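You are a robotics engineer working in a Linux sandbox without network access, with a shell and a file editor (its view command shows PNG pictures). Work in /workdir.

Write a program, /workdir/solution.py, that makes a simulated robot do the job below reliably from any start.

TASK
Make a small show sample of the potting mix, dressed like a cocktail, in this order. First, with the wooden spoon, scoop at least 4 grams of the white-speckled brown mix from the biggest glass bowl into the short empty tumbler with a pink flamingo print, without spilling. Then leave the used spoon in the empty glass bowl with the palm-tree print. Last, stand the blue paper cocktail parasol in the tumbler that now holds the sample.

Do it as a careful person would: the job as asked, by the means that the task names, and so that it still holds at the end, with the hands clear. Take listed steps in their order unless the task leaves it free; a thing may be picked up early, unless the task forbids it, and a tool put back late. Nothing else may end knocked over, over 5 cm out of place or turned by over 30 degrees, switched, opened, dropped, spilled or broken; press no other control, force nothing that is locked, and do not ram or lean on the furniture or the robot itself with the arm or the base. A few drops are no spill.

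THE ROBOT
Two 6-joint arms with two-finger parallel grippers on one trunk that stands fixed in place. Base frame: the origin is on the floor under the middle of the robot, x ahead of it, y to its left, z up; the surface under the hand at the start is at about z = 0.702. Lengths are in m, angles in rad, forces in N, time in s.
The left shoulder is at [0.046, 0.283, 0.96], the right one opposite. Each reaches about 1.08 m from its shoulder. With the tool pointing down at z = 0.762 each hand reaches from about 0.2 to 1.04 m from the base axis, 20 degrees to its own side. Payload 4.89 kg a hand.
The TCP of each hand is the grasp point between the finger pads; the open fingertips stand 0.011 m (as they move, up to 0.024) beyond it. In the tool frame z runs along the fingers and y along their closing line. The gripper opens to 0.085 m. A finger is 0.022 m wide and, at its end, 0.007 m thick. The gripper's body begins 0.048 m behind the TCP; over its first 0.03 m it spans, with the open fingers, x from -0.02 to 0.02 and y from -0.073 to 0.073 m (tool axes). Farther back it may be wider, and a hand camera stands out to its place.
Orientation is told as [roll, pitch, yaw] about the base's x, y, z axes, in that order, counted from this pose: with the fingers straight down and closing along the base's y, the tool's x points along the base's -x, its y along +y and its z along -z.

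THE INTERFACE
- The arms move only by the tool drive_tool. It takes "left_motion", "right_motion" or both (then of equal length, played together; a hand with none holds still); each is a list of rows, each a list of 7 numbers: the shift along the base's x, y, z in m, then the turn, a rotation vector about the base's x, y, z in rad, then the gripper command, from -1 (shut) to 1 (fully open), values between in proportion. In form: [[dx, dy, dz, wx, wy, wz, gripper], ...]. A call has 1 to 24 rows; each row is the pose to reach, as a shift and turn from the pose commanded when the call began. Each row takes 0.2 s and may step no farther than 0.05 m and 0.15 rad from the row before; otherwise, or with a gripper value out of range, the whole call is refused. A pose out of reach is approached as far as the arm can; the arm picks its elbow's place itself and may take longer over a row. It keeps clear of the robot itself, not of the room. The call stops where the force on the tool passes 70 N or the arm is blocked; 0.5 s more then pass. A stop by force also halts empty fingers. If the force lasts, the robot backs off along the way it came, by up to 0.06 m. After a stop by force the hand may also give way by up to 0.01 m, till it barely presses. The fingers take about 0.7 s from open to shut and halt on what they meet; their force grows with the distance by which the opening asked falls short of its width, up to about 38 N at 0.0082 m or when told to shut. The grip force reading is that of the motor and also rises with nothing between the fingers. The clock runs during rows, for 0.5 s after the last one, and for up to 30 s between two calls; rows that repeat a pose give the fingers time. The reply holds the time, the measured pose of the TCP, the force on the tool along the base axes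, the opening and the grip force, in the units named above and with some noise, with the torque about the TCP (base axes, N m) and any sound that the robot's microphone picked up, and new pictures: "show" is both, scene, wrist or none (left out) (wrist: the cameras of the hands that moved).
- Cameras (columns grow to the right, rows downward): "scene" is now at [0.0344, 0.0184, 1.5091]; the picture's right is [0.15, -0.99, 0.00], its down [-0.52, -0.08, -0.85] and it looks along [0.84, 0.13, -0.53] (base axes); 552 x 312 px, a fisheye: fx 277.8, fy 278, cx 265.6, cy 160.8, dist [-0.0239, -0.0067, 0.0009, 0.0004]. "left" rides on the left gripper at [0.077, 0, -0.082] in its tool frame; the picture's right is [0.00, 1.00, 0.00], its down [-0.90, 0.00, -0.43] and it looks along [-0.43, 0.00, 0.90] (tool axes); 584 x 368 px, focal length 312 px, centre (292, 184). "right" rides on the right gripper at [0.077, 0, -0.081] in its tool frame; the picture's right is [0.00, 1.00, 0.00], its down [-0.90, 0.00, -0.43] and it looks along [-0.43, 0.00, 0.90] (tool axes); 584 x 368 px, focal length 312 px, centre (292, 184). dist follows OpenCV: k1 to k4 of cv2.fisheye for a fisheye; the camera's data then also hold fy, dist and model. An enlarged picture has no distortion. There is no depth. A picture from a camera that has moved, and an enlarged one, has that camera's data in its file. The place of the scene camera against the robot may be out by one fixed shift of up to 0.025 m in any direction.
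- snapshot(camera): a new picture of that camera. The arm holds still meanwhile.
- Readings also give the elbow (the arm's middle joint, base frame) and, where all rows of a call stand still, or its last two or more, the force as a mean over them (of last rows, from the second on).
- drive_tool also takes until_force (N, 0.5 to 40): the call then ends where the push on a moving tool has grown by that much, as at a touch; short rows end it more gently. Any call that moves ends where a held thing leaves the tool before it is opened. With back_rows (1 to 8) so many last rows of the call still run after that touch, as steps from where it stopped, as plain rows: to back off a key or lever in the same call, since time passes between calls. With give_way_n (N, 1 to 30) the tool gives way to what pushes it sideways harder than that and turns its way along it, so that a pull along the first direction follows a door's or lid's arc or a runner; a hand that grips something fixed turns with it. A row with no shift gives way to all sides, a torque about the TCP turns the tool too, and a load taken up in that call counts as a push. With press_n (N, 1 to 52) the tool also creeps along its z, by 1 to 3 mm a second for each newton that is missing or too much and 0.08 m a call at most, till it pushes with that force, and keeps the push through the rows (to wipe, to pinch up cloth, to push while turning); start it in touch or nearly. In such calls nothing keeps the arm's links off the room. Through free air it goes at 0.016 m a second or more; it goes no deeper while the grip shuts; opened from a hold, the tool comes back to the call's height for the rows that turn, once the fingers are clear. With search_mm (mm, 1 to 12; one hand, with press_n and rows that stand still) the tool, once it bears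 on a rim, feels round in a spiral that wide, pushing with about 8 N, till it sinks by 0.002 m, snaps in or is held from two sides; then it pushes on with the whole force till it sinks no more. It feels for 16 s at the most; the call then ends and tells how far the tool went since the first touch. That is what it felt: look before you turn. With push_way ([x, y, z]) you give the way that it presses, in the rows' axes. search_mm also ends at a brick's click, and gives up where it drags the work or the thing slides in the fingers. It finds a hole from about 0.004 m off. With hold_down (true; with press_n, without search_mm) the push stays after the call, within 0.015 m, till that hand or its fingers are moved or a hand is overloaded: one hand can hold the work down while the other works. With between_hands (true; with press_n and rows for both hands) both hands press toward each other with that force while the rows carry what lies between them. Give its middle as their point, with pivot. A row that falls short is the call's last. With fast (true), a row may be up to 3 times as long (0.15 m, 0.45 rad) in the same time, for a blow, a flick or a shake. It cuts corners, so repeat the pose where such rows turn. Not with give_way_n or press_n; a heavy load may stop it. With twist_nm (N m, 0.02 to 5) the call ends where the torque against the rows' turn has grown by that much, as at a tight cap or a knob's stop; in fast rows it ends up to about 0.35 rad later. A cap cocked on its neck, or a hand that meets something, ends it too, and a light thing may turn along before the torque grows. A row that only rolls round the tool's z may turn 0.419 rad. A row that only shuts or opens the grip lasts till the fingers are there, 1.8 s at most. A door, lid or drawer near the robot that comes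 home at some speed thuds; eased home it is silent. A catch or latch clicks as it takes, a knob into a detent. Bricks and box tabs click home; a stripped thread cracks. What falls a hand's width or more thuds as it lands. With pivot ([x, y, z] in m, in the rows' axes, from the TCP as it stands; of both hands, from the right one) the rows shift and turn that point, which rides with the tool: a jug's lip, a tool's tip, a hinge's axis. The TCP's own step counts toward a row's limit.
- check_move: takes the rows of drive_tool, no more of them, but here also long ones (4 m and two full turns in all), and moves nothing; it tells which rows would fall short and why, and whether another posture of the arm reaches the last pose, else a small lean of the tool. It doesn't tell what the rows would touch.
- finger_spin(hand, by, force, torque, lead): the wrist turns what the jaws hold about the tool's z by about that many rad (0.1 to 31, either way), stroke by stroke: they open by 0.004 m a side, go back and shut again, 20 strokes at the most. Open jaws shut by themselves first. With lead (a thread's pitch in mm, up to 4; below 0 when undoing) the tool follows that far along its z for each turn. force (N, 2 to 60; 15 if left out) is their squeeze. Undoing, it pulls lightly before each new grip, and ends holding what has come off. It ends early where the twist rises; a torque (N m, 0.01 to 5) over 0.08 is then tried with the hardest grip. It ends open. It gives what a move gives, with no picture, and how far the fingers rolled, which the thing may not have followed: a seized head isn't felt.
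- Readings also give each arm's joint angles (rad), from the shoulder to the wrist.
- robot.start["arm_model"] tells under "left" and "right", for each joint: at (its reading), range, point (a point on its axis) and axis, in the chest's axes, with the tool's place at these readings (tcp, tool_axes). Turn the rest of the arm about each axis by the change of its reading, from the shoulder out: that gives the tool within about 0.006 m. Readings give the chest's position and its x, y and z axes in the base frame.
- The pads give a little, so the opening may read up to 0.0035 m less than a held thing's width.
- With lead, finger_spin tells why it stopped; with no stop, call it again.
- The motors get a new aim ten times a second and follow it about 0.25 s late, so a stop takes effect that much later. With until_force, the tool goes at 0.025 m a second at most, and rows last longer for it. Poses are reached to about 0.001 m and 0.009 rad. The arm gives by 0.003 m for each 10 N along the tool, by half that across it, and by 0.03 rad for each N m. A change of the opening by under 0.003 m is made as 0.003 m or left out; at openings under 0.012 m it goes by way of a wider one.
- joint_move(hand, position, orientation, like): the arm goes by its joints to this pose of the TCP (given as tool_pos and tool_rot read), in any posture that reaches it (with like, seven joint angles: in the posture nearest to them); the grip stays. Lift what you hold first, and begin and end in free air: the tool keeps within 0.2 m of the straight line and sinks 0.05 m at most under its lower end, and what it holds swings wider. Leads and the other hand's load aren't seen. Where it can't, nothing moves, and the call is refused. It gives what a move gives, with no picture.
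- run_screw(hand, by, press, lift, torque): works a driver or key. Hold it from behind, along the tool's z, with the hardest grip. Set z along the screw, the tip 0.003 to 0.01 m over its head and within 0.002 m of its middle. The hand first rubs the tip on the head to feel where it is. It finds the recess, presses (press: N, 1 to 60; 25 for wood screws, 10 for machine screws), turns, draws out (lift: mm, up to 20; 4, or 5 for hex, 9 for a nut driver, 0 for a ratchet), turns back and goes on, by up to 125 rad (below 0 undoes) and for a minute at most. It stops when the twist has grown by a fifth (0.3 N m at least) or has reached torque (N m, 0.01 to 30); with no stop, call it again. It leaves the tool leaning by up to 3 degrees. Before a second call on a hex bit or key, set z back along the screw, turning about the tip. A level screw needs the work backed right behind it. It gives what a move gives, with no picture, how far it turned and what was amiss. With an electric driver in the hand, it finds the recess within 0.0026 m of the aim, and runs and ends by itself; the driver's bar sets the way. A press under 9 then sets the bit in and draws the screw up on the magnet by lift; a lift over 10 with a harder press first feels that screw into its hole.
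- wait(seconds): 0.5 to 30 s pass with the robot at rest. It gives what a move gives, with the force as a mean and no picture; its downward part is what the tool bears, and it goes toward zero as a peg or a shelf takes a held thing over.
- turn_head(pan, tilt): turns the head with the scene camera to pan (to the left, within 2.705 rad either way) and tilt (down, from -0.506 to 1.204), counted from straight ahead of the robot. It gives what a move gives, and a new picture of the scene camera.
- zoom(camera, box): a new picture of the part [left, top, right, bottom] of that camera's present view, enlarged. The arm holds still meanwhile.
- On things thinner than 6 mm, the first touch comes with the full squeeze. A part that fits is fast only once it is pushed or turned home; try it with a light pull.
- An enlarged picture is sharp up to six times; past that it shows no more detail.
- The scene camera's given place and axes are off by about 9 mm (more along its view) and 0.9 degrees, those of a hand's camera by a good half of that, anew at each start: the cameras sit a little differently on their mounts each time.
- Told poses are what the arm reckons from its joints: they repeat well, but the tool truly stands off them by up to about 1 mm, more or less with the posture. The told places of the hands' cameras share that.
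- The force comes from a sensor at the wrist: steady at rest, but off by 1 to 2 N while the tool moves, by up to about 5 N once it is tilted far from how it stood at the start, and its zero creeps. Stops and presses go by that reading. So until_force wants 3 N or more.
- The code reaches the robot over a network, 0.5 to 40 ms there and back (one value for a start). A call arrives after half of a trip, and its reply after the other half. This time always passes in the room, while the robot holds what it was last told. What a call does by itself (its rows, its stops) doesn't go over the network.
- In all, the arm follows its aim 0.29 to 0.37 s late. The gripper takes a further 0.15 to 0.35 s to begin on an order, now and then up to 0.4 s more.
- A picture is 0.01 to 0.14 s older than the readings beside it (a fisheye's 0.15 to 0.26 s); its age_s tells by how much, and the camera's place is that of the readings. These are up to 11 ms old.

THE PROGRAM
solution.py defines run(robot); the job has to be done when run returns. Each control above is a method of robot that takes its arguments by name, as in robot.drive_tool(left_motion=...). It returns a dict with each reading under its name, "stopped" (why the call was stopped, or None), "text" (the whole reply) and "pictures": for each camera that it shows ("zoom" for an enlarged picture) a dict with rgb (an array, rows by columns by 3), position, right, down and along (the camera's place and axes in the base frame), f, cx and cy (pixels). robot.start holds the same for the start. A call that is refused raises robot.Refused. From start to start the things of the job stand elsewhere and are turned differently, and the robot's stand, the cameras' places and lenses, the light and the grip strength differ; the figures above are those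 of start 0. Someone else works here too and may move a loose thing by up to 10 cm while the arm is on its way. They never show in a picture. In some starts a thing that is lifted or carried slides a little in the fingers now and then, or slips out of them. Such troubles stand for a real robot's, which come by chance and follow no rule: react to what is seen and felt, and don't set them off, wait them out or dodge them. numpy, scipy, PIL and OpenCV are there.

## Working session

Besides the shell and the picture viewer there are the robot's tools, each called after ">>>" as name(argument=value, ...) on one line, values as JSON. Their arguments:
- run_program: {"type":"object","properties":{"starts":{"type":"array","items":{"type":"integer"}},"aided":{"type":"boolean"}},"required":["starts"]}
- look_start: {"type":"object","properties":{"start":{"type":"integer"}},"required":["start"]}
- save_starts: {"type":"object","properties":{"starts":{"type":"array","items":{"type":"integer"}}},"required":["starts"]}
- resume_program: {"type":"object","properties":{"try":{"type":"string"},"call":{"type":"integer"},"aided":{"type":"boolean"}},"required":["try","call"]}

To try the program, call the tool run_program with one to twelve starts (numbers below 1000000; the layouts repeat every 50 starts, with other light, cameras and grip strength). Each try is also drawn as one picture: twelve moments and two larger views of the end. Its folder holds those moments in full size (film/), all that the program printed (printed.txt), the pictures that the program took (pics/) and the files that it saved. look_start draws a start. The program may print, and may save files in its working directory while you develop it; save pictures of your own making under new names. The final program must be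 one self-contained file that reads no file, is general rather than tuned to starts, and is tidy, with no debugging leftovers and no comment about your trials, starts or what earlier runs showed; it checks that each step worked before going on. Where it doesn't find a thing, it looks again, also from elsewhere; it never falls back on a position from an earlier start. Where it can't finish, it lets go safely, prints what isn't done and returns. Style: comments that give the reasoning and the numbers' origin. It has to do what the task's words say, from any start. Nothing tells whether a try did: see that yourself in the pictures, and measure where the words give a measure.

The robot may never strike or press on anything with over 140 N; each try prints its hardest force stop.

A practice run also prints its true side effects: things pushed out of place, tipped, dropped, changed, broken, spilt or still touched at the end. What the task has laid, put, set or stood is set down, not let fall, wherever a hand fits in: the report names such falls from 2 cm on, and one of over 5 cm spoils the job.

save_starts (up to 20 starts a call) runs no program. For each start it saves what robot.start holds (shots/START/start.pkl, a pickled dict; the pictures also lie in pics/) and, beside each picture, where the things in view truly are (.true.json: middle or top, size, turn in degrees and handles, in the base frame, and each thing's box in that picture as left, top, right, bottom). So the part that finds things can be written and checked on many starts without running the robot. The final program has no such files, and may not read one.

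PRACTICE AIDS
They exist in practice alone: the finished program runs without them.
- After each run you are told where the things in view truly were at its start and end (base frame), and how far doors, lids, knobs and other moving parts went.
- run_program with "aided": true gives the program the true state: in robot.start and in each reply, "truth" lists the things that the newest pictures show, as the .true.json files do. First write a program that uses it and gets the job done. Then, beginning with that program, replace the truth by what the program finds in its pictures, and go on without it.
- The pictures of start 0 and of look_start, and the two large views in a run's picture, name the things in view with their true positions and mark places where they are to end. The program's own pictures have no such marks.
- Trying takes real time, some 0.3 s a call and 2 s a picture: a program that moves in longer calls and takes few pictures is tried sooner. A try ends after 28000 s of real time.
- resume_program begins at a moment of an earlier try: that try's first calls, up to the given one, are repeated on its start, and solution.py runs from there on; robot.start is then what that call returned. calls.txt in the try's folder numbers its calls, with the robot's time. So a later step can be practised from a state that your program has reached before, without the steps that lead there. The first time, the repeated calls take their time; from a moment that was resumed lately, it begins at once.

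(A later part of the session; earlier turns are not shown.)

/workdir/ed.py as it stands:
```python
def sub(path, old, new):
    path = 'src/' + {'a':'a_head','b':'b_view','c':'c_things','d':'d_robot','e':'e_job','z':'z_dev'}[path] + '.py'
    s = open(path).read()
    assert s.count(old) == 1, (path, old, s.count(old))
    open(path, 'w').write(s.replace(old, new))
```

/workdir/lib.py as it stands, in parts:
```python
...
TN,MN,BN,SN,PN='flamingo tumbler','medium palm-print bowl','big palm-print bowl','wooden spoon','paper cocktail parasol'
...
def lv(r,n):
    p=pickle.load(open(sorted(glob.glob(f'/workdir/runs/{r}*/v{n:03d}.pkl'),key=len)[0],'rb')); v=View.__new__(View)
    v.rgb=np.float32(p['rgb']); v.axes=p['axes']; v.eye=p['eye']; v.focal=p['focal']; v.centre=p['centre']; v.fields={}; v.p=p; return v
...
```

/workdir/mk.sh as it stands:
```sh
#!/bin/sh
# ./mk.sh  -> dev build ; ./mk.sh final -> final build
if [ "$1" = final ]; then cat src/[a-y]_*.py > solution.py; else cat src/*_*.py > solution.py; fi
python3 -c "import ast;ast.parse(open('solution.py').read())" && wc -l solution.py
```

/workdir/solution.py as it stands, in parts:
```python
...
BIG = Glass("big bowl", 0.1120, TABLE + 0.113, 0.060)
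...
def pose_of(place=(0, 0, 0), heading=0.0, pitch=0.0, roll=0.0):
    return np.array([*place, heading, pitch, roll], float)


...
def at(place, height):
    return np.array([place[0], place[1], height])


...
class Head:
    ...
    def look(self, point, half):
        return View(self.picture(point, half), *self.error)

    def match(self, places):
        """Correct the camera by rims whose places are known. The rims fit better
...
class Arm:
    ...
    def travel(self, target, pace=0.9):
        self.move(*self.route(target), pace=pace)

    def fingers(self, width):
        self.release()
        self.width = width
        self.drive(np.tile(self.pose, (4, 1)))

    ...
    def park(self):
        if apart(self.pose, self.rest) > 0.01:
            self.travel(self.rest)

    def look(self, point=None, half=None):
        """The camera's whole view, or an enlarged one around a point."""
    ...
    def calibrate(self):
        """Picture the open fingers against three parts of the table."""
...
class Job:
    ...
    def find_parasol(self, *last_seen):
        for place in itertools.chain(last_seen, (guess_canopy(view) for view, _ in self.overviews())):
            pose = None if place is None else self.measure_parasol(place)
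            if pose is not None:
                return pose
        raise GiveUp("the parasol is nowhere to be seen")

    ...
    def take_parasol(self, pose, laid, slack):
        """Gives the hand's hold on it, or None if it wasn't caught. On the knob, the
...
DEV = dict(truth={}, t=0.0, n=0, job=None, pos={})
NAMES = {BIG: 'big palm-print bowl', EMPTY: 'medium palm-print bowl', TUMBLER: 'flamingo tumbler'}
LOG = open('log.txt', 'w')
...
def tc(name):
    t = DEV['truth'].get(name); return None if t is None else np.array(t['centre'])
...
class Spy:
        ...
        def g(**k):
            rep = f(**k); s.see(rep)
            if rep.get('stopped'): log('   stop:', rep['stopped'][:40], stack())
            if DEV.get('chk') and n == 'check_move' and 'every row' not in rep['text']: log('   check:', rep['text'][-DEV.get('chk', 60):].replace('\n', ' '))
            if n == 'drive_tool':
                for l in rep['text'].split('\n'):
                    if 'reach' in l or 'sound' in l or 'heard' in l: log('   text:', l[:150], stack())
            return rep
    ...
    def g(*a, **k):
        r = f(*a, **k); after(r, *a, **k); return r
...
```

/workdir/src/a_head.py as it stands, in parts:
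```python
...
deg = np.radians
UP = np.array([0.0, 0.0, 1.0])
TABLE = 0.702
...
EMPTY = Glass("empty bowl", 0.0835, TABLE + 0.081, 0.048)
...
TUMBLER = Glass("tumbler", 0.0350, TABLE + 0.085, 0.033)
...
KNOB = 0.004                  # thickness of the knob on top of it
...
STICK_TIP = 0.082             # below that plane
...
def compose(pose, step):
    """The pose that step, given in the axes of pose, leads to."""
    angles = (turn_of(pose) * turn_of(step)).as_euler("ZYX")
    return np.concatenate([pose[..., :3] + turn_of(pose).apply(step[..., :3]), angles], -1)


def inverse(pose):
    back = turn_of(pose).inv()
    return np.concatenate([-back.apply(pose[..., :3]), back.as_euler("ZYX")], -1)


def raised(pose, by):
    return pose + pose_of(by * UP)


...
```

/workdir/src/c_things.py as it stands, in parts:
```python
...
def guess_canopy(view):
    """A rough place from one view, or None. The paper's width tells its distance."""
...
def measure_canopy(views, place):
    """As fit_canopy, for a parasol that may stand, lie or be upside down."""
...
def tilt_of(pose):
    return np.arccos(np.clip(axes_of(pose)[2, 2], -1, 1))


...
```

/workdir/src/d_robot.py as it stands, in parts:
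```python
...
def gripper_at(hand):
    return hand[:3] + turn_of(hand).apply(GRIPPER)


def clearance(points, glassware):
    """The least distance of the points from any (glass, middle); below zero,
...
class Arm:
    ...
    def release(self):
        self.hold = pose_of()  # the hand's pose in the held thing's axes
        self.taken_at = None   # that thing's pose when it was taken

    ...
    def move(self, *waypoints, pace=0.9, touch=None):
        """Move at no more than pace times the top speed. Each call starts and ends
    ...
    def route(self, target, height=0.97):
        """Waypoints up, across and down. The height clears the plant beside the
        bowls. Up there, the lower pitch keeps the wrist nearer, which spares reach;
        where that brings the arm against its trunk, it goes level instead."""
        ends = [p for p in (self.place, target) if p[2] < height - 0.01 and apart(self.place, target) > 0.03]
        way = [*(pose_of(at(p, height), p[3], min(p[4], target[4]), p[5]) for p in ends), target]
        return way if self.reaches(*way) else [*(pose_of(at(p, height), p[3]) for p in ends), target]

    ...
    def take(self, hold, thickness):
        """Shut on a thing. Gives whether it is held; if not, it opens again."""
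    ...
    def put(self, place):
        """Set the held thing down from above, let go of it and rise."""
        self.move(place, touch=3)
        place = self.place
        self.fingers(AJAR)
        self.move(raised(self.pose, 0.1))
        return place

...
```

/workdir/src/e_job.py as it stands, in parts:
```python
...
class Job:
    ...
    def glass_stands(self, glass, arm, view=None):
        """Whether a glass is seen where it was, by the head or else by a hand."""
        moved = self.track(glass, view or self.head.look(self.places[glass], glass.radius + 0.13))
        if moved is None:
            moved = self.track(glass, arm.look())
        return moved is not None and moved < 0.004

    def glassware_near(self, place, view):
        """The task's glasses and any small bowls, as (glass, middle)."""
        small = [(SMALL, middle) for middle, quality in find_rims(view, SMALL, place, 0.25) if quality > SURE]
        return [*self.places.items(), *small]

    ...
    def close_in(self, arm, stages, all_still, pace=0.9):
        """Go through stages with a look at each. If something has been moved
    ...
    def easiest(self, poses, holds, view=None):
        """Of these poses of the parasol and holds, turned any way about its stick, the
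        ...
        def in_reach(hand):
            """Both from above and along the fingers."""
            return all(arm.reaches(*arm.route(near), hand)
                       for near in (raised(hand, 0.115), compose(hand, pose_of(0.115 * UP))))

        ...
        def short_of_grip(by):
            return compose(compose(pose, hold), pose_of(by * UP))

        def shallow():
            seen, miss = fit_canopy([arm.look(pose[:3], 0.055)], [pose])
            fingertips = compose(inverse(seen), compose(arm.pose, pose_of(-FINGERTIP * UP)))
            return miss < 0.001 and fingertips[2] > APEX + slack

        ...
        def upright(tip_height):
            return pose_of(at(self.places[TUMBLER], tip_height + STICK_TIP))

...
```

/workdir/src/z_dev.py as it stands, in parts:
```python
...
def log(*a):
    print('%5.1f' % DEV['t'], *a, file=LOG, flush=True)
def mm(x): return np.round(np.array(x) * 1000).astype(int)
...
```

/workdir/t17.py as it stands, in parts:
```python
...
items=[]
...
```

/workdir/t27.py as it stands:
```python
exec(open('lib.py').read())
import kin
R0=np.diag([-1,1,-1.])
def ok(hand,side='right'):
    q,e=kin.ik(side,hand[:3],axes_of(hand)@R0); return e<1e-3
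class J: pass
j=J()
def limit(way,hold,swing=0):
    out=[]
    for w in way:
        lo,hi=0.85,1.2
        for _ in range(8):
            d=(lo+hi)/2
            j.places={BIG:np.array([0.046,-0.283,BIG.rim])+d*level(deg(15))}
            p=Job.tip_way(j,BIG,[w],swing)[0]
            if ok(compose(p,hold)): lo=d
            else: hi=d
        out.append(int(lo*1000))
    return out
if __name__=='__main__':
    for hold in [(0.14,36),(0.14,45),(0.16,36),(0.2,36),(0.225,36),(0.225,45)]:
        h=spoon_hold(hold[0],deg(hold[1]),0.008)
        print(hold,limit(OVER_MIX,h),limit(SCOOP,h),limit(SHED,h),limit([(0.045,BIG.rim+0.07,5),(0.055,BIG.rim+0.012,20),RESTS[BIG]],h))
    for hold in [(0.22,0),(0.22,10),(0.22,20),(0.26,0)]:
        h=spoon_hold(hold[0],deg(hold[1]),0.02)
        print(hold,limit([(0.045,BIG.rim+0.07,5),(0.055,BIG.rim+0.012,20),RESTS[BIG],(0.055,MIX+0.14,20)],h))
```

>>> run_program(starts=[100,103,106,18], aided=true)

```text
start 100: the program ran to its end; ended at 295 s after 477 calls; force stops 1, the hardest at 70 N; side effects: grit tumbler is still touched; parasol was dropped, not set down; picture: runs/069_start100/film.png
truly, at the start (base frame, m): wooden spoon middle [0.545, -0.165, 0.71], turned 88.0 degrees; big palm-print bowl middle [0.9, -0.106, 0.758], turned -90.0 degrees; flamingo tumbler middle [0.387, -0.022, 0.745], turned 75.0 degrees; medium palm-print bowl middle [0.675, -0.175, 0.742], turned -85.0 degrees; paper cocktail parasol middle [0.921, 0.119, 0.83], turned -85.0 degrees; potted climbing plant middle [0.79, -0.37, 0.815], turned -90.0 degrees; small nursery pot middle [0.595, -0.42, 0.744], turned -90.0 degrees; flour scoop middle [0.565, 0.13, 0.723], turned -86.0 degrees; small flamingo bowl middle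 [0.71, 0.195, 0.738], turned -35.0 degrees; plain glass tumbler middle [0.615, 0.325, 0.745], turned -20.0 degrees; small palm-print bowl middle [0.725, 0.025, 0.738], turned -70.0 degrees; palm-print tumbler middle [0.74, 0.335, 0.745], turned 0.0 degrees; flamingo tumbler middle [0.979, -0.26, 0.745], turned -90.0 degrees; kitchen scale middle [0.635, -0.625, 0.711], turned -90.0 degrees
truly, at the end (base frame, m): wooden spoon middle [0.545, -0.165, 0.71], turned 88.0 degrees; big palm-print bowl middle [0.9, -0.106, 0.758], turned -90.0 degrees; flamingo tumbler middle [0.387, -0.022, 0.745], turned 75.0 degrees; medium palm-print bowl middle [0.675, -0.175, 0.742], turned -85.0 degrees; paper cocktail parasol middle [0.394, 0.157, 0.72], turned 99.0 degrees; flour scoop middle [0.568, 0.15, 0.723], turned -99.0 degrees; plain glass tumbler middle [0.615, 0.325, 0.745], turned -20.0 degrees; small flamingo bowl middle [0.71, 0.195, 0.738], turned -35.0 degrees; left table drawer middle [0.455, 0.007, 0.597], slid to 0.0 (shut 0.0, open 0.3); palm-print tumbler middle [0.74, 0.335, 0.745], turned 0.0 degrees; small palm-print bowl middle [0.725, 0.025, 0.738], turned -70.0 degrees; small nursery pot middle [0.595, -0.42, 0.744], turned -90.0 degrees
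truly, parts that move: pull-out reading board slides from 0 (shut) to 150 (open) mm: 150 at the start, 150 to 150 on the way, 150 at the end; left table drawer slides from 0 (shut) to 300 (open) mm: 0 at the start, 0 to 0 on the way, 0 at the end
K dropped 0.77 ([0.552, 0.02, 0.72], 70) miss miss LOST S L ok 7 134
K dropped 0.15 ([0.786, 0.112, 0.745], 148) miss S n the tool passed its limit at 70 N (the readings are from after the stop); the commanded pose is now the measured one)

start 103: the program ran to its end; ended at 102 s after 228 calls; force stops 0; side effects: none; picture: runs/069_start103/film.png
truly, at the start (base frame, m): wooden spoon middle [0.421, -0.089, 0.71], turned 93.0 degrees; big palm-print bowl middle [0.85, -0.106, 0.758], turned -90.0 degrees; flamingo tumbler middle [0.283, -0.039, 0.745], turned -2.0 degrees; medium palm-print bowl middle [0.625, -0.175, 0.742], turned -85.0 degrees; paper cocktail parasol middle [0.871, 0.119, 0.83], turned -85.0 degrees; potted climbing plant middle [0.74, -0.37, 0.815], turned -90.0 degrees; flour scoop middle [0.515, 0.13, 0.723], turned -86.0 degrees; small flamingo bowl middle [0.66, 0.195, 0.738], turned -35.0 degrees; plain glass tumbler middle [0.565, 0.325, 0.745], turned -20.0 degrees; small palm-print bowl middle [0.675, 0.025, 0.738], turned -70.0 degrees; small nursery pot middle [0.545, -0.42, 0.744], turned -90.0 degrees; palm-print tumbler middle [0.69, 0.335, 0.745], turned 0.0 degrees; flamingo tumbler middle [0.929, -0.26, 0.745], turned -90.0 degrees; potted tradescantia middle [0.859, 0.259, 0.863], turned -90.0 degrees; tall flamingo glass middle [0.879, 0.12, 0.782], turned -90.0 degrees
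truly, at the end (base frame, m): wooden spoon middle [0.421, -0.089, 0.71], turned 93.0 degrees; big palm-print bowl middle [0.85, -0.106, 0.758], turned -90.0 degrees; flamingo tumbler middle [0.283, -0.039, 0.745], turned -2.0 degrees; medium palm-print bowl middle [0.625, -0.175, 0.742], turned -85.0 degrees; paper cocktail parasol middle [0.707, 0.129, 0.745], turned -91.0 degrees; small palm-print bowl middle [0.675, 0.025, 0.738], turned -70.0 degrees; flour scoop middle [0.515, 0.13, 0.723], turned -86.0 degrees; small flamingo bowl middle [0.66, 0.195, 0.738], turned -35.0 degrees; tall flamingo glass middle [0.879, 0.12, 0.782], turned -90.0 degrees; small nursery pot middle [0.545, -0.42, 0.744], turned -90.0 degrees; plain glass tumbler middle [0.565, 0.325, 0.745], turned -20.0 degrees; potted tradescantia middle [0.859, 0.259, 0.863], turned -90.0 degrees; palm-print tumbler middle [0.69, 0.335, 0.745], turned 0.0 degrees; potted climbing plant middle [0.74, -0.37, 0.815], turned -90.0 degrees; left table drawer middle [0.405, 0.007, 0.597], slid to 0.0 (shut 0.0, open 0.3)
truly, parts that move: pull-out reading board slides from 0 (shut) to 150 (open) mm: 150 at the start, 150 to 150 on the way, 150 at the end; left table drawer slides from 0 (shut) to 300 (open) mm: 0 at the start, 0 to 0 on the way, 0 at the end
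K dropped 0.15 ([0.707, 0.129, 0.745], 148) miss miss miss miss miss miss miss miss miss miss miss miss miss miss n.py", line 875, in tries
    raise GiveUp(trouble)
<run_path>.GiveUp: the parasol doesn't come to stand in the tumbler

start 106: the program ran to its end; ended at 77 s after 155 calls; force stops 0; side effects: stirrer is still touched; tradescantia is still touched; parasol was dropped, not set down; picture: runs/069_start106/film.png
truly, at the start (base frame, m): wooden spoon middle [0.595, -0.065, 0.71], turned 88.0 degrees; big palm-print bowl middle [0.95, -0.006, 0.758], turned -90.0 degrees; flamingo tumbler middle [0.491, 0.088, 0.745], turned -26.0 degrees; medium palm-print bowl middle [0.725, -0.075, 0.742], turned -85.0 degrees; paper cocktail parasol middle [0.971, 0.219, 0.83], turned -85.0 degrees; small nursery pot middle [0.645, -0.32, 0.744], turned -90.0 degrees; potted climbing plant middle [0.84, -0.27, 0.815], turned -90.0 degrees; flour scoop middle [0.615, 0.23, 0.723], turned -86.0 degrees; plain glass tumbler middle [0.665, 0.425, 0.745], turned -20.0 degrees; small flamingo bowl middle [0.76, 0.295, 0.738], turned -35.0 degrees
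truly, at the end (base frame, m): wooden spoon middle [0.595, -0.065, 0.71], turned 88.0 degrees; big palm-print bowl middle [0.95, -0.006, 0.758], turned -90.0 degrees; flamingo tumbler middle [0.491, 0.088, 0.745], turned -26.0 degrees; medium palm-print bowl middle [0.725, -0.075, 0.742], turned -85.0 degrees; paper cocktail parasol middle [0.875, 0.17, 0.72], turned -128.0 degrees; flamingo stirrer middle [0.987, 0.23, 0.808], turned -86.0 degrees; tall flamingo glass middle [0.98, 0.221, 0.782], turned -90.0 degrees; potted tradescantia middle [0.96, 0.349, 0.864], turned -81.0 degrees; small palm-print bowl middle [0.775, 0.125, 0.738], turned -70.0 degrees; small flamingo bowl middle [0.76, 0.295, 0.738], turned -35.0 degrees; palm-print tumbler middle [0.79, 0.435, 0.745], turned 0.0 degrees; flour scoop middle [0.615, 0.23, 0.723], turned -86.0 degrees; plain glass tumbler middle [0.665, 0.425, 0.745], turned -20.0 degrees; open plant book middle [1.207, -0.008, 0.682], turned -97.0 degrees; flamingo tumbler middle [1.029, -0.16, 0.745], turned -90.0 degrees
truly, parts that move: left table drawer slides from 0 (shut) to 300 (open) mm: 0 at the start, 0 to 0 on the way, 0 at the end
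K dropped 0.36 ([0.875, 0.17, 0.72], 70) miss miss miss miss miss lf.side} arm stopped short ({stopped or 'out of reach'})")
<run_path>.GiveUp: the left arm stopped short (out of reach)

start 18: the program ran to its end; ended at 391 s after 900 calls; force stops 0; side effects: parasol was dropped, not set down; picture: runs/069_start18/film.png
truly, at the start (base frame, m): wooden spoon middle [0.545, -0.165, 0.71], turned 88.0 degrees; big palm-print bowl middle [0.9, -0.106, 0.758], turned -90.0 degrees; flamingo tumbler middle [0.331, -0.028, 0.745], turned 107.0 degrees; medium palm-print bowl middle [0.675, -0.175, 0.742], turned -85.0 degrees; paper cocktail parasol middle [0.921, 0.119, 0.83], turned -85.0 degrees; flour scoop middle [0.565, 0.13, 0.723], turned -86.0 degrees; small flamingo bowl middle [0.71, 0.195, 0.738], turned -35.0 degrees; small nursery pot middle [0.595, -0.42, 0.744], turned -90.0 degrees; plain glass tumbler middle [0.615, 0.325, 0.745], turned -20.0 degrees; potted climbing plant middle [0.79, -0.37, 0.815], turned -90.0 degrees; small palm-print bowl middle [0.725, 0.025, 0.738], turned -70.0 degrees; palm-print tumbler middle [0.74, 0.335, 0.745], turned 0.0 degrees
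truly, at the end (base frame, m): wooden spoon middle [0.545, -0.165, 0.71], turned 88.0 degrees; big palm-print bowl middle [0.9, -0.106, 0.758], turned -90.0 degrees; flamingo tumbler middle [0.331, -0.028, 0.745], turned 107.0 degrees; medium palm-print bowl middle [0.675, -0.175, 0.742], turned -85.0 degrees; paper cocktail parasol middle [0.797, 0.097, 0.72], turned 61.0 degrees; small palm-print bowl middle [0.725, 0.025, 0.738], turned -70.0 degrees; flour scoop middle [0.565, 0.13, 0.723], turned -86.0 degrees; small flamingo bowl middle [0.71, 0.195, 0.738], turned -35.0 degrees; flamingo stirrer middle [0.936, 0.128, 0.809], turned -89.0 degrees; spotted paper straw middle [0.942, 0.115, 0.825], turned -87.0 degrees; tall flamingo glass middle [0.929, 0.12, 0.782], turned -90.0 degrees; small nursery pot middle [0.595, -0.42, 0.744], turned -90.0 degrees; potted climbing plant middle [0.79, -0.37, 0.815], turned -90.0 degrees; potted tradescantia middle [0.909, 0.258, 0.863], turned -90.0 degrees; plain glass tumbler middle [0.615, 0.325, 0.745], turned -20.0 degrees
truly, parts that move: pull-out reading board slides from 0 (shut) to 150 (open) mm: 150 at the start, 150 to 150 on the way, 150 at the end; left table drawer slides from 0 (shut) to 300 (open) mm: 0 at the start, 0 to 0 on the way, 0 at the end
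K dropped 0.77 ([0.454, 0.001, 0.72], 70) S L ok 8 84
K LOST dropped 0.53 ([0.494, 0.028, 0.72], 70) LOST S miss L ok 7 125
K dropped 0.07 ([0.797, 0.097, 0.72], 70) miss miss miss miss miss miss miss miss miss miss miss miss miss miss n.py", line 875, in tries
    raise GiveUp(trouble)
<run_path>.GiveUp: the parasol doesn't come to stand in the tumbler
```

```bash
cd /workdir && grep -E "easiest [15] \(|taken|MOVED|stop|text|DROP|File" runs/069_start100/log.txt | cut -c1-150 | awk '!($2=="easiest" && seen[$1]++>0)' | tail -44; echo; grep -E "easiest [15] \(|taken|MOVED|stop|text|DROP" runs/069_start106/log.txt | cut -c1-200 | tail -16
```

```text
 43.5   easiest 5 (array([-12, -12, -38]), array([-13.9,  30.2,   7.4]))
 49.0    * MOVED flour scoop [-1  4  2] tilt 8 stand_parasol>take_parasol>close_in
 50.3    * MOVED flour scoop [1 2 1] tilt 13 stand_parasol>take_parasol
 50.3    stop: stopped in row 2 (left hand): the force  stand_parasol>take_parasol
 52.6    * MOVED flour scoop [ 2  5 -3] tilt 0 stand_parasol>take_parasol
 54.4    * MOVED flour scoop [1 7 0] tilt 0 stand_parasol>take_parasol
 56.2 parasol taken False 0.02 
 59.8   easiest 5 (array([-12, -12, -38]), array([-13.6,  30.3,   8. ]))
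 65.2 parasol taken False 0.02 
 69.2   easiest 5 (array([-12, -12, -38]), array([-13.6,  30.4,   8. ]))
 76.0    * MOVED flour scoop [-1  2 -1] tilt 4 stand_parasol>take_parasol
 78.0    * MOVED flour scoop [1 0 1] tilt 0 stand_parasol>take_parasol
 79.8    stop: stopped in row 6 (left hand): the held t stand_parasol>take_parasol
 83.5   easiest 5 (array([  0,  -9, -55]), array([ -3.9, -18.9,  11.9]))
 94.6 parasol taken True 0.004 [ 0 -2 -1]
 94.6   easiest 1 (array([ -9,   0, -55]), array([-135.,   55.,    0.]))
116.5    * MOVED paper cocktail parasol [ -9   0 -12] tilt 70 stand_parasol>lay_parasol
132.2   easiest 1 (array([ 0,  0, 35]), array([-37.5,   0.8, -68.5]))
147.4 parasol taken True 0.0036 [-1  0  1]
147.4   easiest 1 (array([ 0,  0, 35]), array([0., 0., 0.]))
178.3   easiest 1 (array([ 0,  0, 35]), array([ 0. , -5.4,  8.2]))
188.8 parasol taken True 0.0036 [0 0 1]
198.7    * MOVED paper cocktail parasol [-107   -4 -174] tilt 148 
198.7    text: heard: thud 
204.8 DROPPED 0.15426905990867634 ([0.786, 0.112, 0.745], 148)
213.4   easiest 5 (array([ -7,   7, -55]), array([ 45.6, -19.6,   5.9]))
221.8 parasol taken False 0.0196 
230.5   easiest 5 (array([ -7,   7, -55]), array([ 46. , -19.2,   5.6]))
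243.4 parasol taken True 0.004 [-2  3  1]
243.4   easiest 1 (array([ -9,   0, -55]), array([-135.,   55.,    0.]))
269.6    * MOVED paper cocktail parasol [-5  1 -9] tilt 70 stand_parasol>lay_parasol
285.2   easiest 1 (array([ 0,  0, 35]), array([-40.1,   2.4, -68.6]))
295.2    stop: stopped in row 2 (left hand): the force  stand_parasol>take_parasol>close_in
  File "solution.py", line 1533, in run
  File "solution.py", line 1383, in stand_parasol
  File "solution.py", line 1463, in g
  File "solution.py", line 1463, in g
  File "solution.py", line 1316, in take_parasol
  File "solution.py", line 1005, in close_in
  File "solution.py", line 730, in move
  File "solution.py", line 730, in <genexpr>
  File "solution.py", line 700, in drive
    raise GiveUp(f"the {self.side} arm stopped short ({stopped or 'out of reach'})")
<run_path>.GiveUp: the left arm stopped short (stopped in row 2 (left hand): the force on the tool passed its limit at 70 N (the readings are from aft

 28.4    * MOVED spotted paper straw [-1 -1  0] tilt 16 take_parasol
 28.4 parasol taken True 0.0032 [-1  3  0]
 31.4    * MOVED paper cocktail parasol [  13  -23 -195] tilt 70 
 31.4    text: heard: thud 
 37.1 DROPPED 0.3641268612391342 ([0.875, 0.17, 0.72], 70)
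 42.7 parasol taken False 0.0853 
 50.0 parasol taken False 0.0853 
 54.6 parasol taken False 0.0853 
 62.0 parasol taken False 0.0853 
 66.4 parasol taken False 0.0853 
 70.8   easiest 5 (array([  6,  10, -49]), array([-48. , -31.5, -27.2]))
 76.7    * MOVED flamingo stirrer [2 2 0] tilt 17 stand_parasol>take_parasol>close_in
 76.7    * MOVED tall flamingo glass [1 1 0] tilt 1 stand_parasol>take_parasol>close_in
 76.7    * MOVED potted tradescantia [ 1 -9  1] tilt 0 stand_parasol>take_parasol>close_in
    raise GiveUp(f"the {self.side} arm stopped short ({stopped or 'out of reach'})")
<run_path>.GiveUp: the left arm stopped short (out of reach)
```

View /workdir/runs/069_start100/film.png

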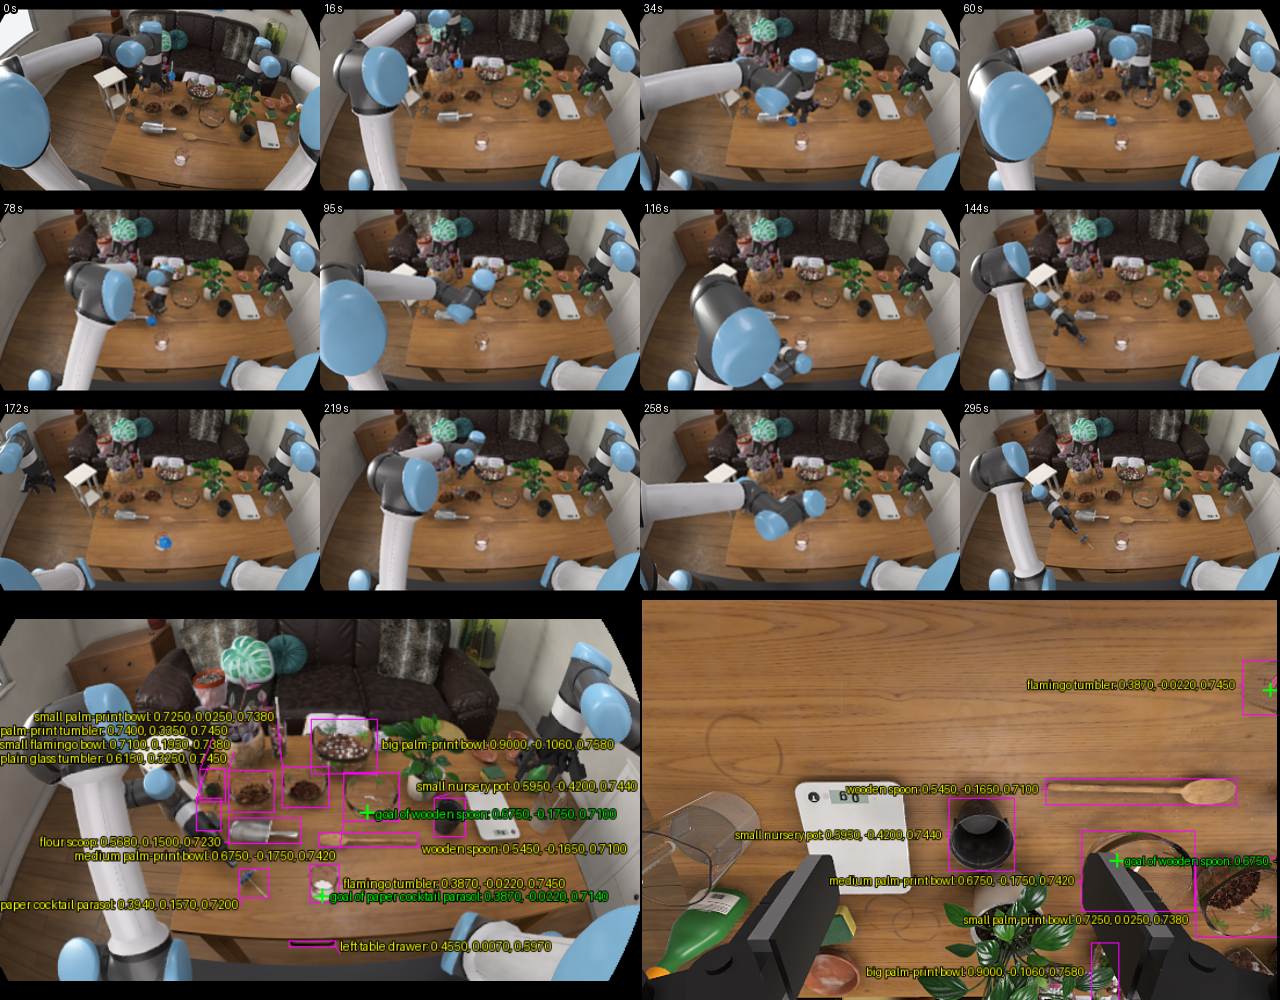

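```bash
cd /workdir && grep -l "held t" runs/0[3-6]*/log.txt | while read f; do grep -B1 -A3 "held t" $f | grep -E "held t.*parasol|held t.* $|MOVED paper" | cut -c1-130 | sed "s|^|${f:5:14} |"; done | grep -v "05[01349]" | head -30
cat > exp_h.py <<'E'

def run(robot):
    spy = Spy(robot); j = Job(spy); arm = j.left
    arm.mount = pose_of()
    try:
        arm.calibrate(); j.right.park()
        j.head.look(np.array([0.6, -0.05, 0.75]), 0.4)
        j.places = {g: at(tc(n), g.rim) for g, n in NAMES.items()}; j.head.match(j.places)
        hold = j.take_parasol(j.find_parasol(), False, 0.003)
        fall = FALLS[round(j.places[BIG][0] * 20), round(j.places[BIG][1] * 20)]
        arm.travel(pose_of((0.42, 0.2, 0.72 + fall + 0.067)))
        arm.look(); z = tc('paper cocktail parasol')[2]
        arm.fingers(0.03); spy.wait(seconds=1); arm.look(); t = DEV['truth']['paper cocktail parasol']
        print('fall %.3f' % (z - t['centre'][2]), t['tilt'])
    except Exception: traceback.print_exc(file=LOG); print(traceback.format_exc()[-220:])
E
./mk.sh && (echo "FALLS={(18,-2):0.08,(18,-1):0.12,(19,-2):0.15,(17,-2):0.175}"; cat exp_h.py) >> solution.py
```

```text
039_start18/lo 279.6    * MOVED paper cocktail parasol [6 0 1] tilt 70 stand_parasol>take_parasol
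039_start18/lo 281.2    stop: stopped in row 6 (left hand): the held t stand_parasol>take_parasol
039_start18/lo 299.4    stop: stopped in row 6 (left hand): the held t stand_parasol>take_parasol
042_start18/lo 253.2    stop: stopped in row 6 (left hand): the held t take_parasol
042_start18/lo 279.2    stop: stopped in row 7 (left hand): the held t 
043_start18/lo 253.4    stop: stopped in row 6 (left hand): the held t take_parasol
043_start18/lo 306.2    * MOVED paper cocktail parasol [0 6 1] tilt 70 take_parasol
043_start18/lo 307.7    stop: stopped in row 6 (left hand): the held t take_parasol
044_start56/lo 290.2    stop: stopped in row 5 (left hand): the held t stand_parasol>take_parasol
062_start18/lo  30.0    stop: stopped in row 5 (left hand): the held t lay_parasol
066_start21/lo 212.6    stop: stopped in row 6 (left hand): the held t take_parasol
069_start100/l  79.8    stop: stopped in row 6 (left hand): the held t stand_parasol>take_parasol
069_start18/lo 166.2    stop: stopped in row 6 (left hand): the held t stand_parasol>take_parasol
1503 solution.py
```

>>> run_program(starts=[100,101,102,103], aided=true)

```text
start 100: the program ran to its end; ended at 38 s after 59 calls; force stops 0; side effects: none; picture: runs/070_start100/film.png
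truly, at the start (base frame, m): wooden spoon middle [0.545, -0.165, 0.71], turned 88.0 degrees; big palm-print bowl middle [0.9, -0.106, 0.758], turned -90.0 degrees; flamingo tumbler middle [0.387, -0.022, 0.745], turned 75.0 degrees; medium palm-print bowl middle [0.675, -0.175, 0.742], turned -85.0 degrees; paper cocktail parasol middle [0.921, 0.119, 0.83], turned -85.0 degrees; potted climbing plant middle [0.79, -0.37, 0.815], turned -90.0 degrees; small nursery pot middle [0.595, -0.42, 0.744], turned -90.0 degrees; flour scoop middle [0.565, 0.13, 0.723], turned -86.0 degrees; small flamingo bowl middle [0.71, 0.195, 0.738], turned -35.0 degrees; plain glass tumbler middle [0.615, 0.325, 0.745], turned -20.0 degrees; small palm-print bowl middle [0.725, 0.025, 0.738], turned -70.0 degrees; palm-print tumbler middle [0.74, 0.335, 0.745], turned 0.0 degrees; flamingo tumbler middle [0.979, -0.26, 0.745], turned -90.0 degrees; kitchen scale middle [0.635, -0.625, 0.711], turned -90.0 degrees
truly, at the end (base frame, m): wooden spoon middle [0.545, -0.165, 0.71], turned 88.0 degrees; big palm-print bowl middle [0.9, -0.106, 0.758], turned -90.0 degrees; flamingo tumbler middle [0.387, -0.022, 0.745], turned 75.0 degrees; medium palm-print bowl middle [0.675, -0.175, 0.742], turned -85.0 degrees; paper cocktail parasol middle [0.382, 0.206, 0.72], turned -87.0 degrees; flour scoop middle [0.565, 0.13, 0.723], turned -86.0 degrees; plain glass tumbler middle [0.615, 0.325, 0.745], turned -20.0 degrees; small flamingo bowl middle [0.71, 0.195, 0.738], turned -35.0 degrees; left table drawer middle [0.455, 0.007, 0.597], slid to 0.0 (shut 0.0, open 0.3); small palm-print bowl middle [0.725, 0.025, 0.738], turned -70.0 degrees; small nursery pot middle [0.595,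 -0.42, 0.744], turned -90.0 degrees
truly, parts that move: pull-out reading board slides from 0 (shut) to 150 (open) mm: 150 at the start, 150 to 150 on the way, 150 at the end; left table drawer slides from 0 (shut) to 300 (open) mm: 0 at the start, 0 to 0 on the way, 0 at the end
fall 0.078 70

start 101: the program ran to its end; ended at 39 s after 59 calls; force stops 0; side effects: none; picture: runs/070_start101/film.png
truly, at the start (base frame, m): wooden spoon middle [0.545, -0.115, 0.71], turned 88.0 degrees; big palm-print bowl middle [0.9, -0.056, 0.758], turned -90.0 degrees; flamingo tumbler middle [0.391, 0.049, 0.745], turned -131.0 degrees; medium palm-print bowl middle [0.675, -0.125, 0.742], turned -85.0 degrees; paper cocktail parasol middle [0.921, 0.169, 0.83], turned -85.0 degrees; small nursery pot middle [0.595, -0.37, 0.744], turned -90.0 degrees; potted climbing plant middle [0.79, -0.32, 0.815], turned -90.0 degrees; plain glass tumbler middle [0.615, 0.375, 0.745], turned -20.0 degrees; palm-print tumbler middle [0.74, 0.385, 0.745], turned 0.0 degrees; small flamingo bowl middle [0.71, 0.245, 0.738], turned -35.0 degrees; flour scoop middle [0.565, 0.18, 0.723], turned -86.0 degrees; potted tradescantia middle [0.909, 0.308, 0.863], turned -90.0 degrees; flamingo stirrer middle [0.938, 0.179, 0.808], turned -89.0 degrees; kitchen scale middle [0.635, -0.575, 0.711], turned -90.0 degrees; spotted paper straw middle [0.942, 0.165, 0.825], turned -88.0 degrees
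truly, at the end (base frame, m): wooden spoon middle [0.545, -0.115, 0.71], turned 88.0 degrees; big palm-print bowl middle [0.9, -0.056, 0.758], turned -90.0 degrees; flamingo tumbler middle [0.391, 0.049, 0.745], turned -131.0 degrees; medium palm-print bowl middle [0.675, -0.125, 0.742], turned -85.0 degrees; paper cocktail parasol middle [0.38, 0.204, 0.72], turned -85.0 degrees; flour scoop middle [0.565, 0.18, 0.723], turned -86.0 degrees; plain glass tumbler middle [0.615, 0.375, 0.745], turned -20.0 degrees; small flamingo bowl middle [0.71, 0.245, 0.738], turned -35.0 degrees; left table drawer middle [0.455, 0.057, 0.597], slid to 0.0 (shut 0.0, open 0.3); small palm-print bowl middle [0.725, 0.075, 0.738], turned -70.0 degrees; small nursery pot middle [0.595, -0.37, 0.744], turned -90.0 degrees
truly, parts that move: pull-out reading board slides from 0 (shut) to 150 (open) mm: 150 at the start, 150 to 150 on the way, 150 at the end; left table drawer slides from 0 (shut) to 300 (open) mm: 0 at the start, 0 to 0 on the way, 0 at the end
fall 0.120 70

start 102: the program ran to its end; ended at 38 s after 59 calls; force stops 0; side effects: none; picture: runs/070_start102/film.png
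truly, at the start (base frame, m): wooden spoon middle [0.595, -0.165, 0.71], turned 88.0 degrees; big palm-print bowl middle [0.95, -0.106, 0.758], turned -90.0 degrees; flamingo tumbler middle [0.448, 0.01, 0.745], turned -57.0 degrees; medium palm-print bowl middle [0.725, -0.175, 0.742], turned -85.0 degrees; paper cocktail parasol middle [0.971, 0.119, 0.83], turned -85.0 degrees; small flamingo bowl middle [0.76, 0.195, 0.738], turned -35.0 degrees; plain glass tumbler middle [0.665, 0.325, 0.745], turned -20.0 degrees; flour scoop middle [0.615, 0.13, 0.723], turned -86.0 degrees; palm-print tumbler middle [0.79, 0.335, 0.745], turned 0.0 degrees; small nursery pot middle [0.645, -0.42, 0.744], turned -90.0 degrees; small palm-print bowl middle [0.775, 0.025, 0.738], turned -70.0 degrees; flamingo stirrer middle [0.988, 0.129, 0.808], turned -89.0 degrees; potted climbing plant middle [0.84, -0.37, 0.815], turned -90.0 degrees; potted tradescantia middle [0.959, 0.258, 0.863], turned -90.0 degrees
truly, at the end (base frame, m): wooden spoon middle [0.595, -0.165, 0.71], turned 88.0 degrees; big palm-print bowl middle [0.95, -0.106, 0.758], turned -90.0 degrees; flamingo tumbler middle [0.448, 0.01, 0.745], turned -57.0 degrees; medium palm-print bowl middle [0.725, -0.175, 0.742], turned -85.0 degrees; paper cocktail parasol middle [0.381, 0.205, 0.72], turned -88.0 degrees; flour scoop middle [0.615, 0.13, 0.723], turned -86.0 degrees; plain glass tumbler middle [0.665, 0.325, 0.745], turned -20.0 degrees; small flamingo bowl middle [0.76, 0.195, 0.738], turned -35.0 degrees; left table drawer middle [0.505, 0.007, 0.597], slid to 0.0 (shut 0.0, open 0.3); palm-print tumbler middle [0.79, 0.335, 0.745], turned 0.0 degrees; small palm-print bowl middle [0.775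, 0.025, 0.738], turned -70.0 degrees
truly, parts that move: pull-out reading board slides from 0 (shut) to 150 (open) mm: 150 at the start, 150 to 150 on the way, 150 at the end; left table drawer slides from 0 (shut) to 300 (open) mm: 0 at the start, 0 to 0 on the way, 0 at the end
fall 0.150 70

start 103: the program ran to its end; ended at 35 s after 59 calls; force stops 0; side effects: none; picture: runs/070_start103/film.png
truly, at the start (base frame, m): wooden spoon middle [0.421, -0.089, 0.71], turned 93.0 degrees; big palm-print bowl middle [0.85, -0.106, 0.758], turned -90.0 degrees; flamingo tumbler middle [0.283, -0.039, 0.745], turned -2.0 degrees; medium palm-print bowl middle [0.625, -0.175, 0.742], turned -85.0 degrees; paper cocktail parasol middle [0.871, 0.119, 0.83], turned -85.0 degrees; potted climbing plant middle [0.74, -0.37, 0.815], turned -90.0 degrees; flour scoop middle [0.515, 0.13, 0.723], turned -86.0 degrees; small flamingo bowl middle [0.66, 0.195, 0.738], turned -35.0 degrees; plain glass tumbler middle [0.565, 0.325, 0.745], turned -20.0 degrees; small palm-print bowl middle [0.675, 0.025, 0.738], turned -70.0 degrees; small nursery pot middle [0.545, -0.42, 0.744], turned -90.0 degrees; palm-print tumbler middle [0.69, 0.335, 0.745], turned 0.0 degrees; flamingo tumbler middle [0.929, -0.26, 0.745], turned -90.0 degrees; potted tradescantia middle [0.859, 0.259, 0.863], turned -90.0 degrees; tall flamingo glass middle [0.879, 0.12, 0.782], turned -90.0 degrees
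truly, at the end (base frame, m): wooden spoon middle [0.421, -0.089, 0.71], turned 93.0 degrees; big palm-print bowl middle [0.85, -0.106, 0.758], turned -90.0 degrees; flamingo tumbler middle [0.283, -0.039, 0.745], turned -2.0 degrees; medium palm-print bowl middle [0.625, -0.175, 0.742], turned -85.0 degrees; paper cocktail parasol middle [0.383, 0.205, 0.72], turned -86.0 degrees; flour scoop middle [0.515, 0.13, 0.723], turned -86.0 degrees; plain glass tumbler middle [0.565, 0.325, 0.745], turned -20.0 degrees; small flamingo bowl middle [0.66, 0.195, 0.738], turned -35.0 degrees; palm-print tumbler middle [0.69, 0.335, 0.745], turned 0.0 degrees; small palm-print bowl middle [0.675, 0.025, 0.738], turned -70.0 degrees; small nursery pot middle [0.545, -0.42, 0.744], turned -90.0 degrees; left table drawer middle [0.405, 0.007, 0.597], slid to 0.0 (shut 0.0, open 0.3)
truly, parts that move: pull-out reading board slides from 0 (shut) to 150 (open) mm: 150 at the start, 150 to 150 on the way, 150 at the end; left table drawer slides from 0 (shut) to 300 (open) mm: 0 at the start, 0 to 0 on the way, 0 at the end
fall 0.174 70
```

```bash
cd /workdir && python3 - <<'E'
from ed import sub
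sub('a','''STICK_TIP = 0.082             # below that plane
''','''STICK_TIP = 0.082             # below that plane
MIDDLE = 0.032                # likewise; no part is over 0.05 from this point
''')
sub('c','''def parasol_hold(height, lean, depth=0.0):''','''def carrying(hand, hold):
    """The hand's pose at the height where the parasol in it just clears the bowls.
    Carried so low, it doesn't fall far if it slips."""
    middle = compose(compose(hand, inverse(hold)), pose_of(-MIDDLE * UP))
    return raised(hand, BIG.rim + 0.06 - middle[2])


def parasol_hold(height, lean, depth=0.0):''')
sub('d','''        self.taken_at = None   # that thing's pose when it was taken
''','''        self.taken_at = None   # that thing's pose when it was taken
        self.cruise = 0.97     # the least height for travel; it clears the plant by the bowls
''')
sub('d','''    def route(self, target, height=0.97):
        """Waypoints up, across and down. The height clears the plant beside the
        bowls. Up there, the lower pitch keeps the wrist nearer, which spares reach;
        where that brings the arm against its trunk, it goes level instead."""
''','''    def route(self, target, height=None):
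        """Waypoints up, across and down. Up there, the lower pitch keeps the wrist
        nearer, which spares reach; where that cramps the arm, it goes level instead."""
        height = height or self.cruise
''')
sub('e','''# Where the knob is out of reach they take the stick: deeply, or less so where a
# glass or the table is close. Their leans let the parasol be laid on its side.
STICK_HOLDS = [[parasol_hold(height - STICK_TIP, lean, depth) for lean in deg([-115, -100, 100, 115, 130])]
               for height, depth in ((0.035, 0.012), (0.047, 0.007), (0.06, 0.007), (0.012, 0.007))]
''','''# A fallen one is taken by the stick: deeply, or less so where a glass or the table
# is close. Their leans keep the fingers off the paper, and let it be laid on its side.
STICK_HOLDS = [[parasol_hold(height - STICK_TIP, lean, depth)
                for lean in deg([-115, -100, -85, -70, 70, 85, 100, 115, 130]) if abs(lean) > 1.7 or height < 0.04]
               for height, depth in ((0.035, 0.012), (0.047, 0.007), (0.025, 0.007), (0.06, 0.007), (0.012, 0.005))]
''')
sub('e','''        def in_reach(hand):
            """Both from above and along the fingers."""
            return all(arm.reaches(*arm.route(near), hand)
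                       for near in (raised(hand, 0.115), compose(hand, pose_of(0.115 * UP))))
''','''        def in_reach(pose, hold):
            """Both from above and along the fingers."""
            hand = compose(pose, hold)
            return all(arm.reaches(*arm.route(near), hand)
                       for near in (carrying(hand, hold), compose(hand, pose_of(0.11 * UP))))
''')
sub('e','''in_reach(compose(*pair))), None)''','''in_reach(*pair)), None)''')
sub('e','''(0.115, 0.06, 0.02)''','''(0.11, 0.06, 0.02)''')
sub('e','''        taken = arm.take(pose_of(), KNOB)
        if taken and shallow():
            arm.fingers(0.02)
            taken = False
        # Out of a glass it is drawn along its stick.
        arm.move(short_of_grip(0.115) if stands else raised(arm.pose, 0.115), pace=0.6)
        return hold if taken else None
''','''        # Out of a glass it is drawn along its stick.
        out = short_of_grip(0.105) if stands else carrying(arm.pose, hold)
        if not arm.take(pose_of(), KNOB) or shallow():
            arm.fingers(0.02)
            arm.move(out)
            return None
        # From a tall one it comes down again on the near side, and stays that low.
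        beside = carrying(out - pose_of((0.05, 0, 0)), hold)
        arm.move(out, *[beside] * bool(beside[2] < out[2] - 0.01), pace=0.6)
        arm.cruise = TABLE
        return hold
''')
sub('e','''        """Held by its stick, it is laid on its side on bare table, so that its knob
        can be taken. About 0.42 ahead, the hand has room to lean either way."""''','''        """Held by its stick, it is laid on its side on bare table, with its knob toward
        the hand's own side. About 0.42 ahead, the hand has room to lean either way."""''')
sub('e','''for heading in deg(range(0, 360, 45))]''','''for heading in deg([90, 105, 120])]''')
sub('e','''                hand = compose(*self.easiest([pair[0]], [hold], view))
                arm.travel(raised(hand, 0.115))
                arm.put(hand)
                return pair[0]
''','''                pose, hold = self.easiest([pair[0]], [hold], view)
                arm.travel(carrying(compose(pose, hold), hold))
                arm.put(compose(pose, hold))
                return pose
''')
sub('e','''            stages = [compose(upright(TUMBLER.rim + up), hold) for up in (0.06, 0.012)]
            if self.close_in(arm, stages, lambda: self.glass_stands(TUMBLER, arm)):
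''','''            over = compose(upright(TUMBLER.rim + 0.012), hold)
            if self.close_in(arm, [carrying(over, hold), over], lambda: self.glass_stands(TUMBLER, arm)):
''')
E
cat > t29.py <<'E'
exec(open('t27.py').read().split("if __name__")[0])
import re
class FakeArm(Arm):
    def __init__(s,pose):
        s.outward=1; s.shoulder=np.array([0.046,0.283,0.96]); s.rest=pose_of((0.4,0.45,1.12)); s.release(); s.pose=pose
    def reaches(s,*w): return all(ok(p,'left') for p in w)
for r in sys.argv[1:]:
    n=len(glob.glob(f'runs/{r}/v*.pkl')); L=open(f'runs/{r}/log.txt').read(); k=0
    for i in range(n,0,-1):
        v=lv(r,i)
        if not (v.p['stack'].endswith('take_parasol') and v.focal<400): continue
        a,b=lv(r,i-2),lv(r,i-1); c=np.array(v.p['truth'][PN]['centre'])
        pose,miss=measure_canopy([a,b],guess_canopy(a))
        j=Job.__new__(Job); j.left=FakeArm(v.p['left']); j.places={g:v.p['places'][g.name] for g in (BIG,EMPTY,TUMBLER)}
        print(r,i,'pose',mm(pose[:3]),np.degrees(tilt_of(pose)).round(),'tip',mm(compose(pose,pose_of(-STICK_TIP*UP))[:3]),'err',mm(compose(pose,pose_of(-MIDDLE*UP))[:3]-c),[(g.name[:5],mm(p[:2]).round().tolist()) for g,p in j.glassware_near(pose,v)[3:]])
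        for t,holds in enumerate(STICK_HOLDS):
            p=j.easiest([pose],holds,v)
            if p: h=compose(*p); print('    tier',t,np.degrees(h[3:]).round(),'tilt',np.degrees(tilt_of(h)).round(),'room',mm(clearance(gripper_at(h),j.glassware_near(pose,v))))
        break
E
python3 t29.py 062_start18 069_start103 069_start106 069_start18
```

```text
062_start18 55 pose [751.3 104.5 715.4] 149.0 tip [709.6 112.6 785.6] err [ 1.  -6.4 -2.2] [('small', [724.0, 22.0]), ('small', [710.0, 189.0])]
069_start103 55 pose [698.5 113.5 715.9] 149.0 tip [716.6 151.7 786.2] err [-1.5 -0.6 -1.6] [('small', [673.0, 24.0]), ('small', [659.0, 192.0])]
069_start106 33 pose [915.9 157.2 708.4] 130.0 tip [962.4 115.3 761.4] err [ 59.  -29.1   9.1] [('small', [772.0, 123.0])]
    tier 0 [-48. -31. -27.] tilt 41.0 room 3.2
    tier 1 [-49. -16. -12.] tilt 20.0 room 10.7
    tier 3 [-42. -15.  -1.] tilt 15.0 room 10.1
069_start18 135 pose [828.6  99.1 729.4] 71.0 tip [752.3  85.5 702.4] err [ 1.8 -3.2 -1.1] [('small', [725.0, 22.0]), ('small', [711.0, 190.0])]
```

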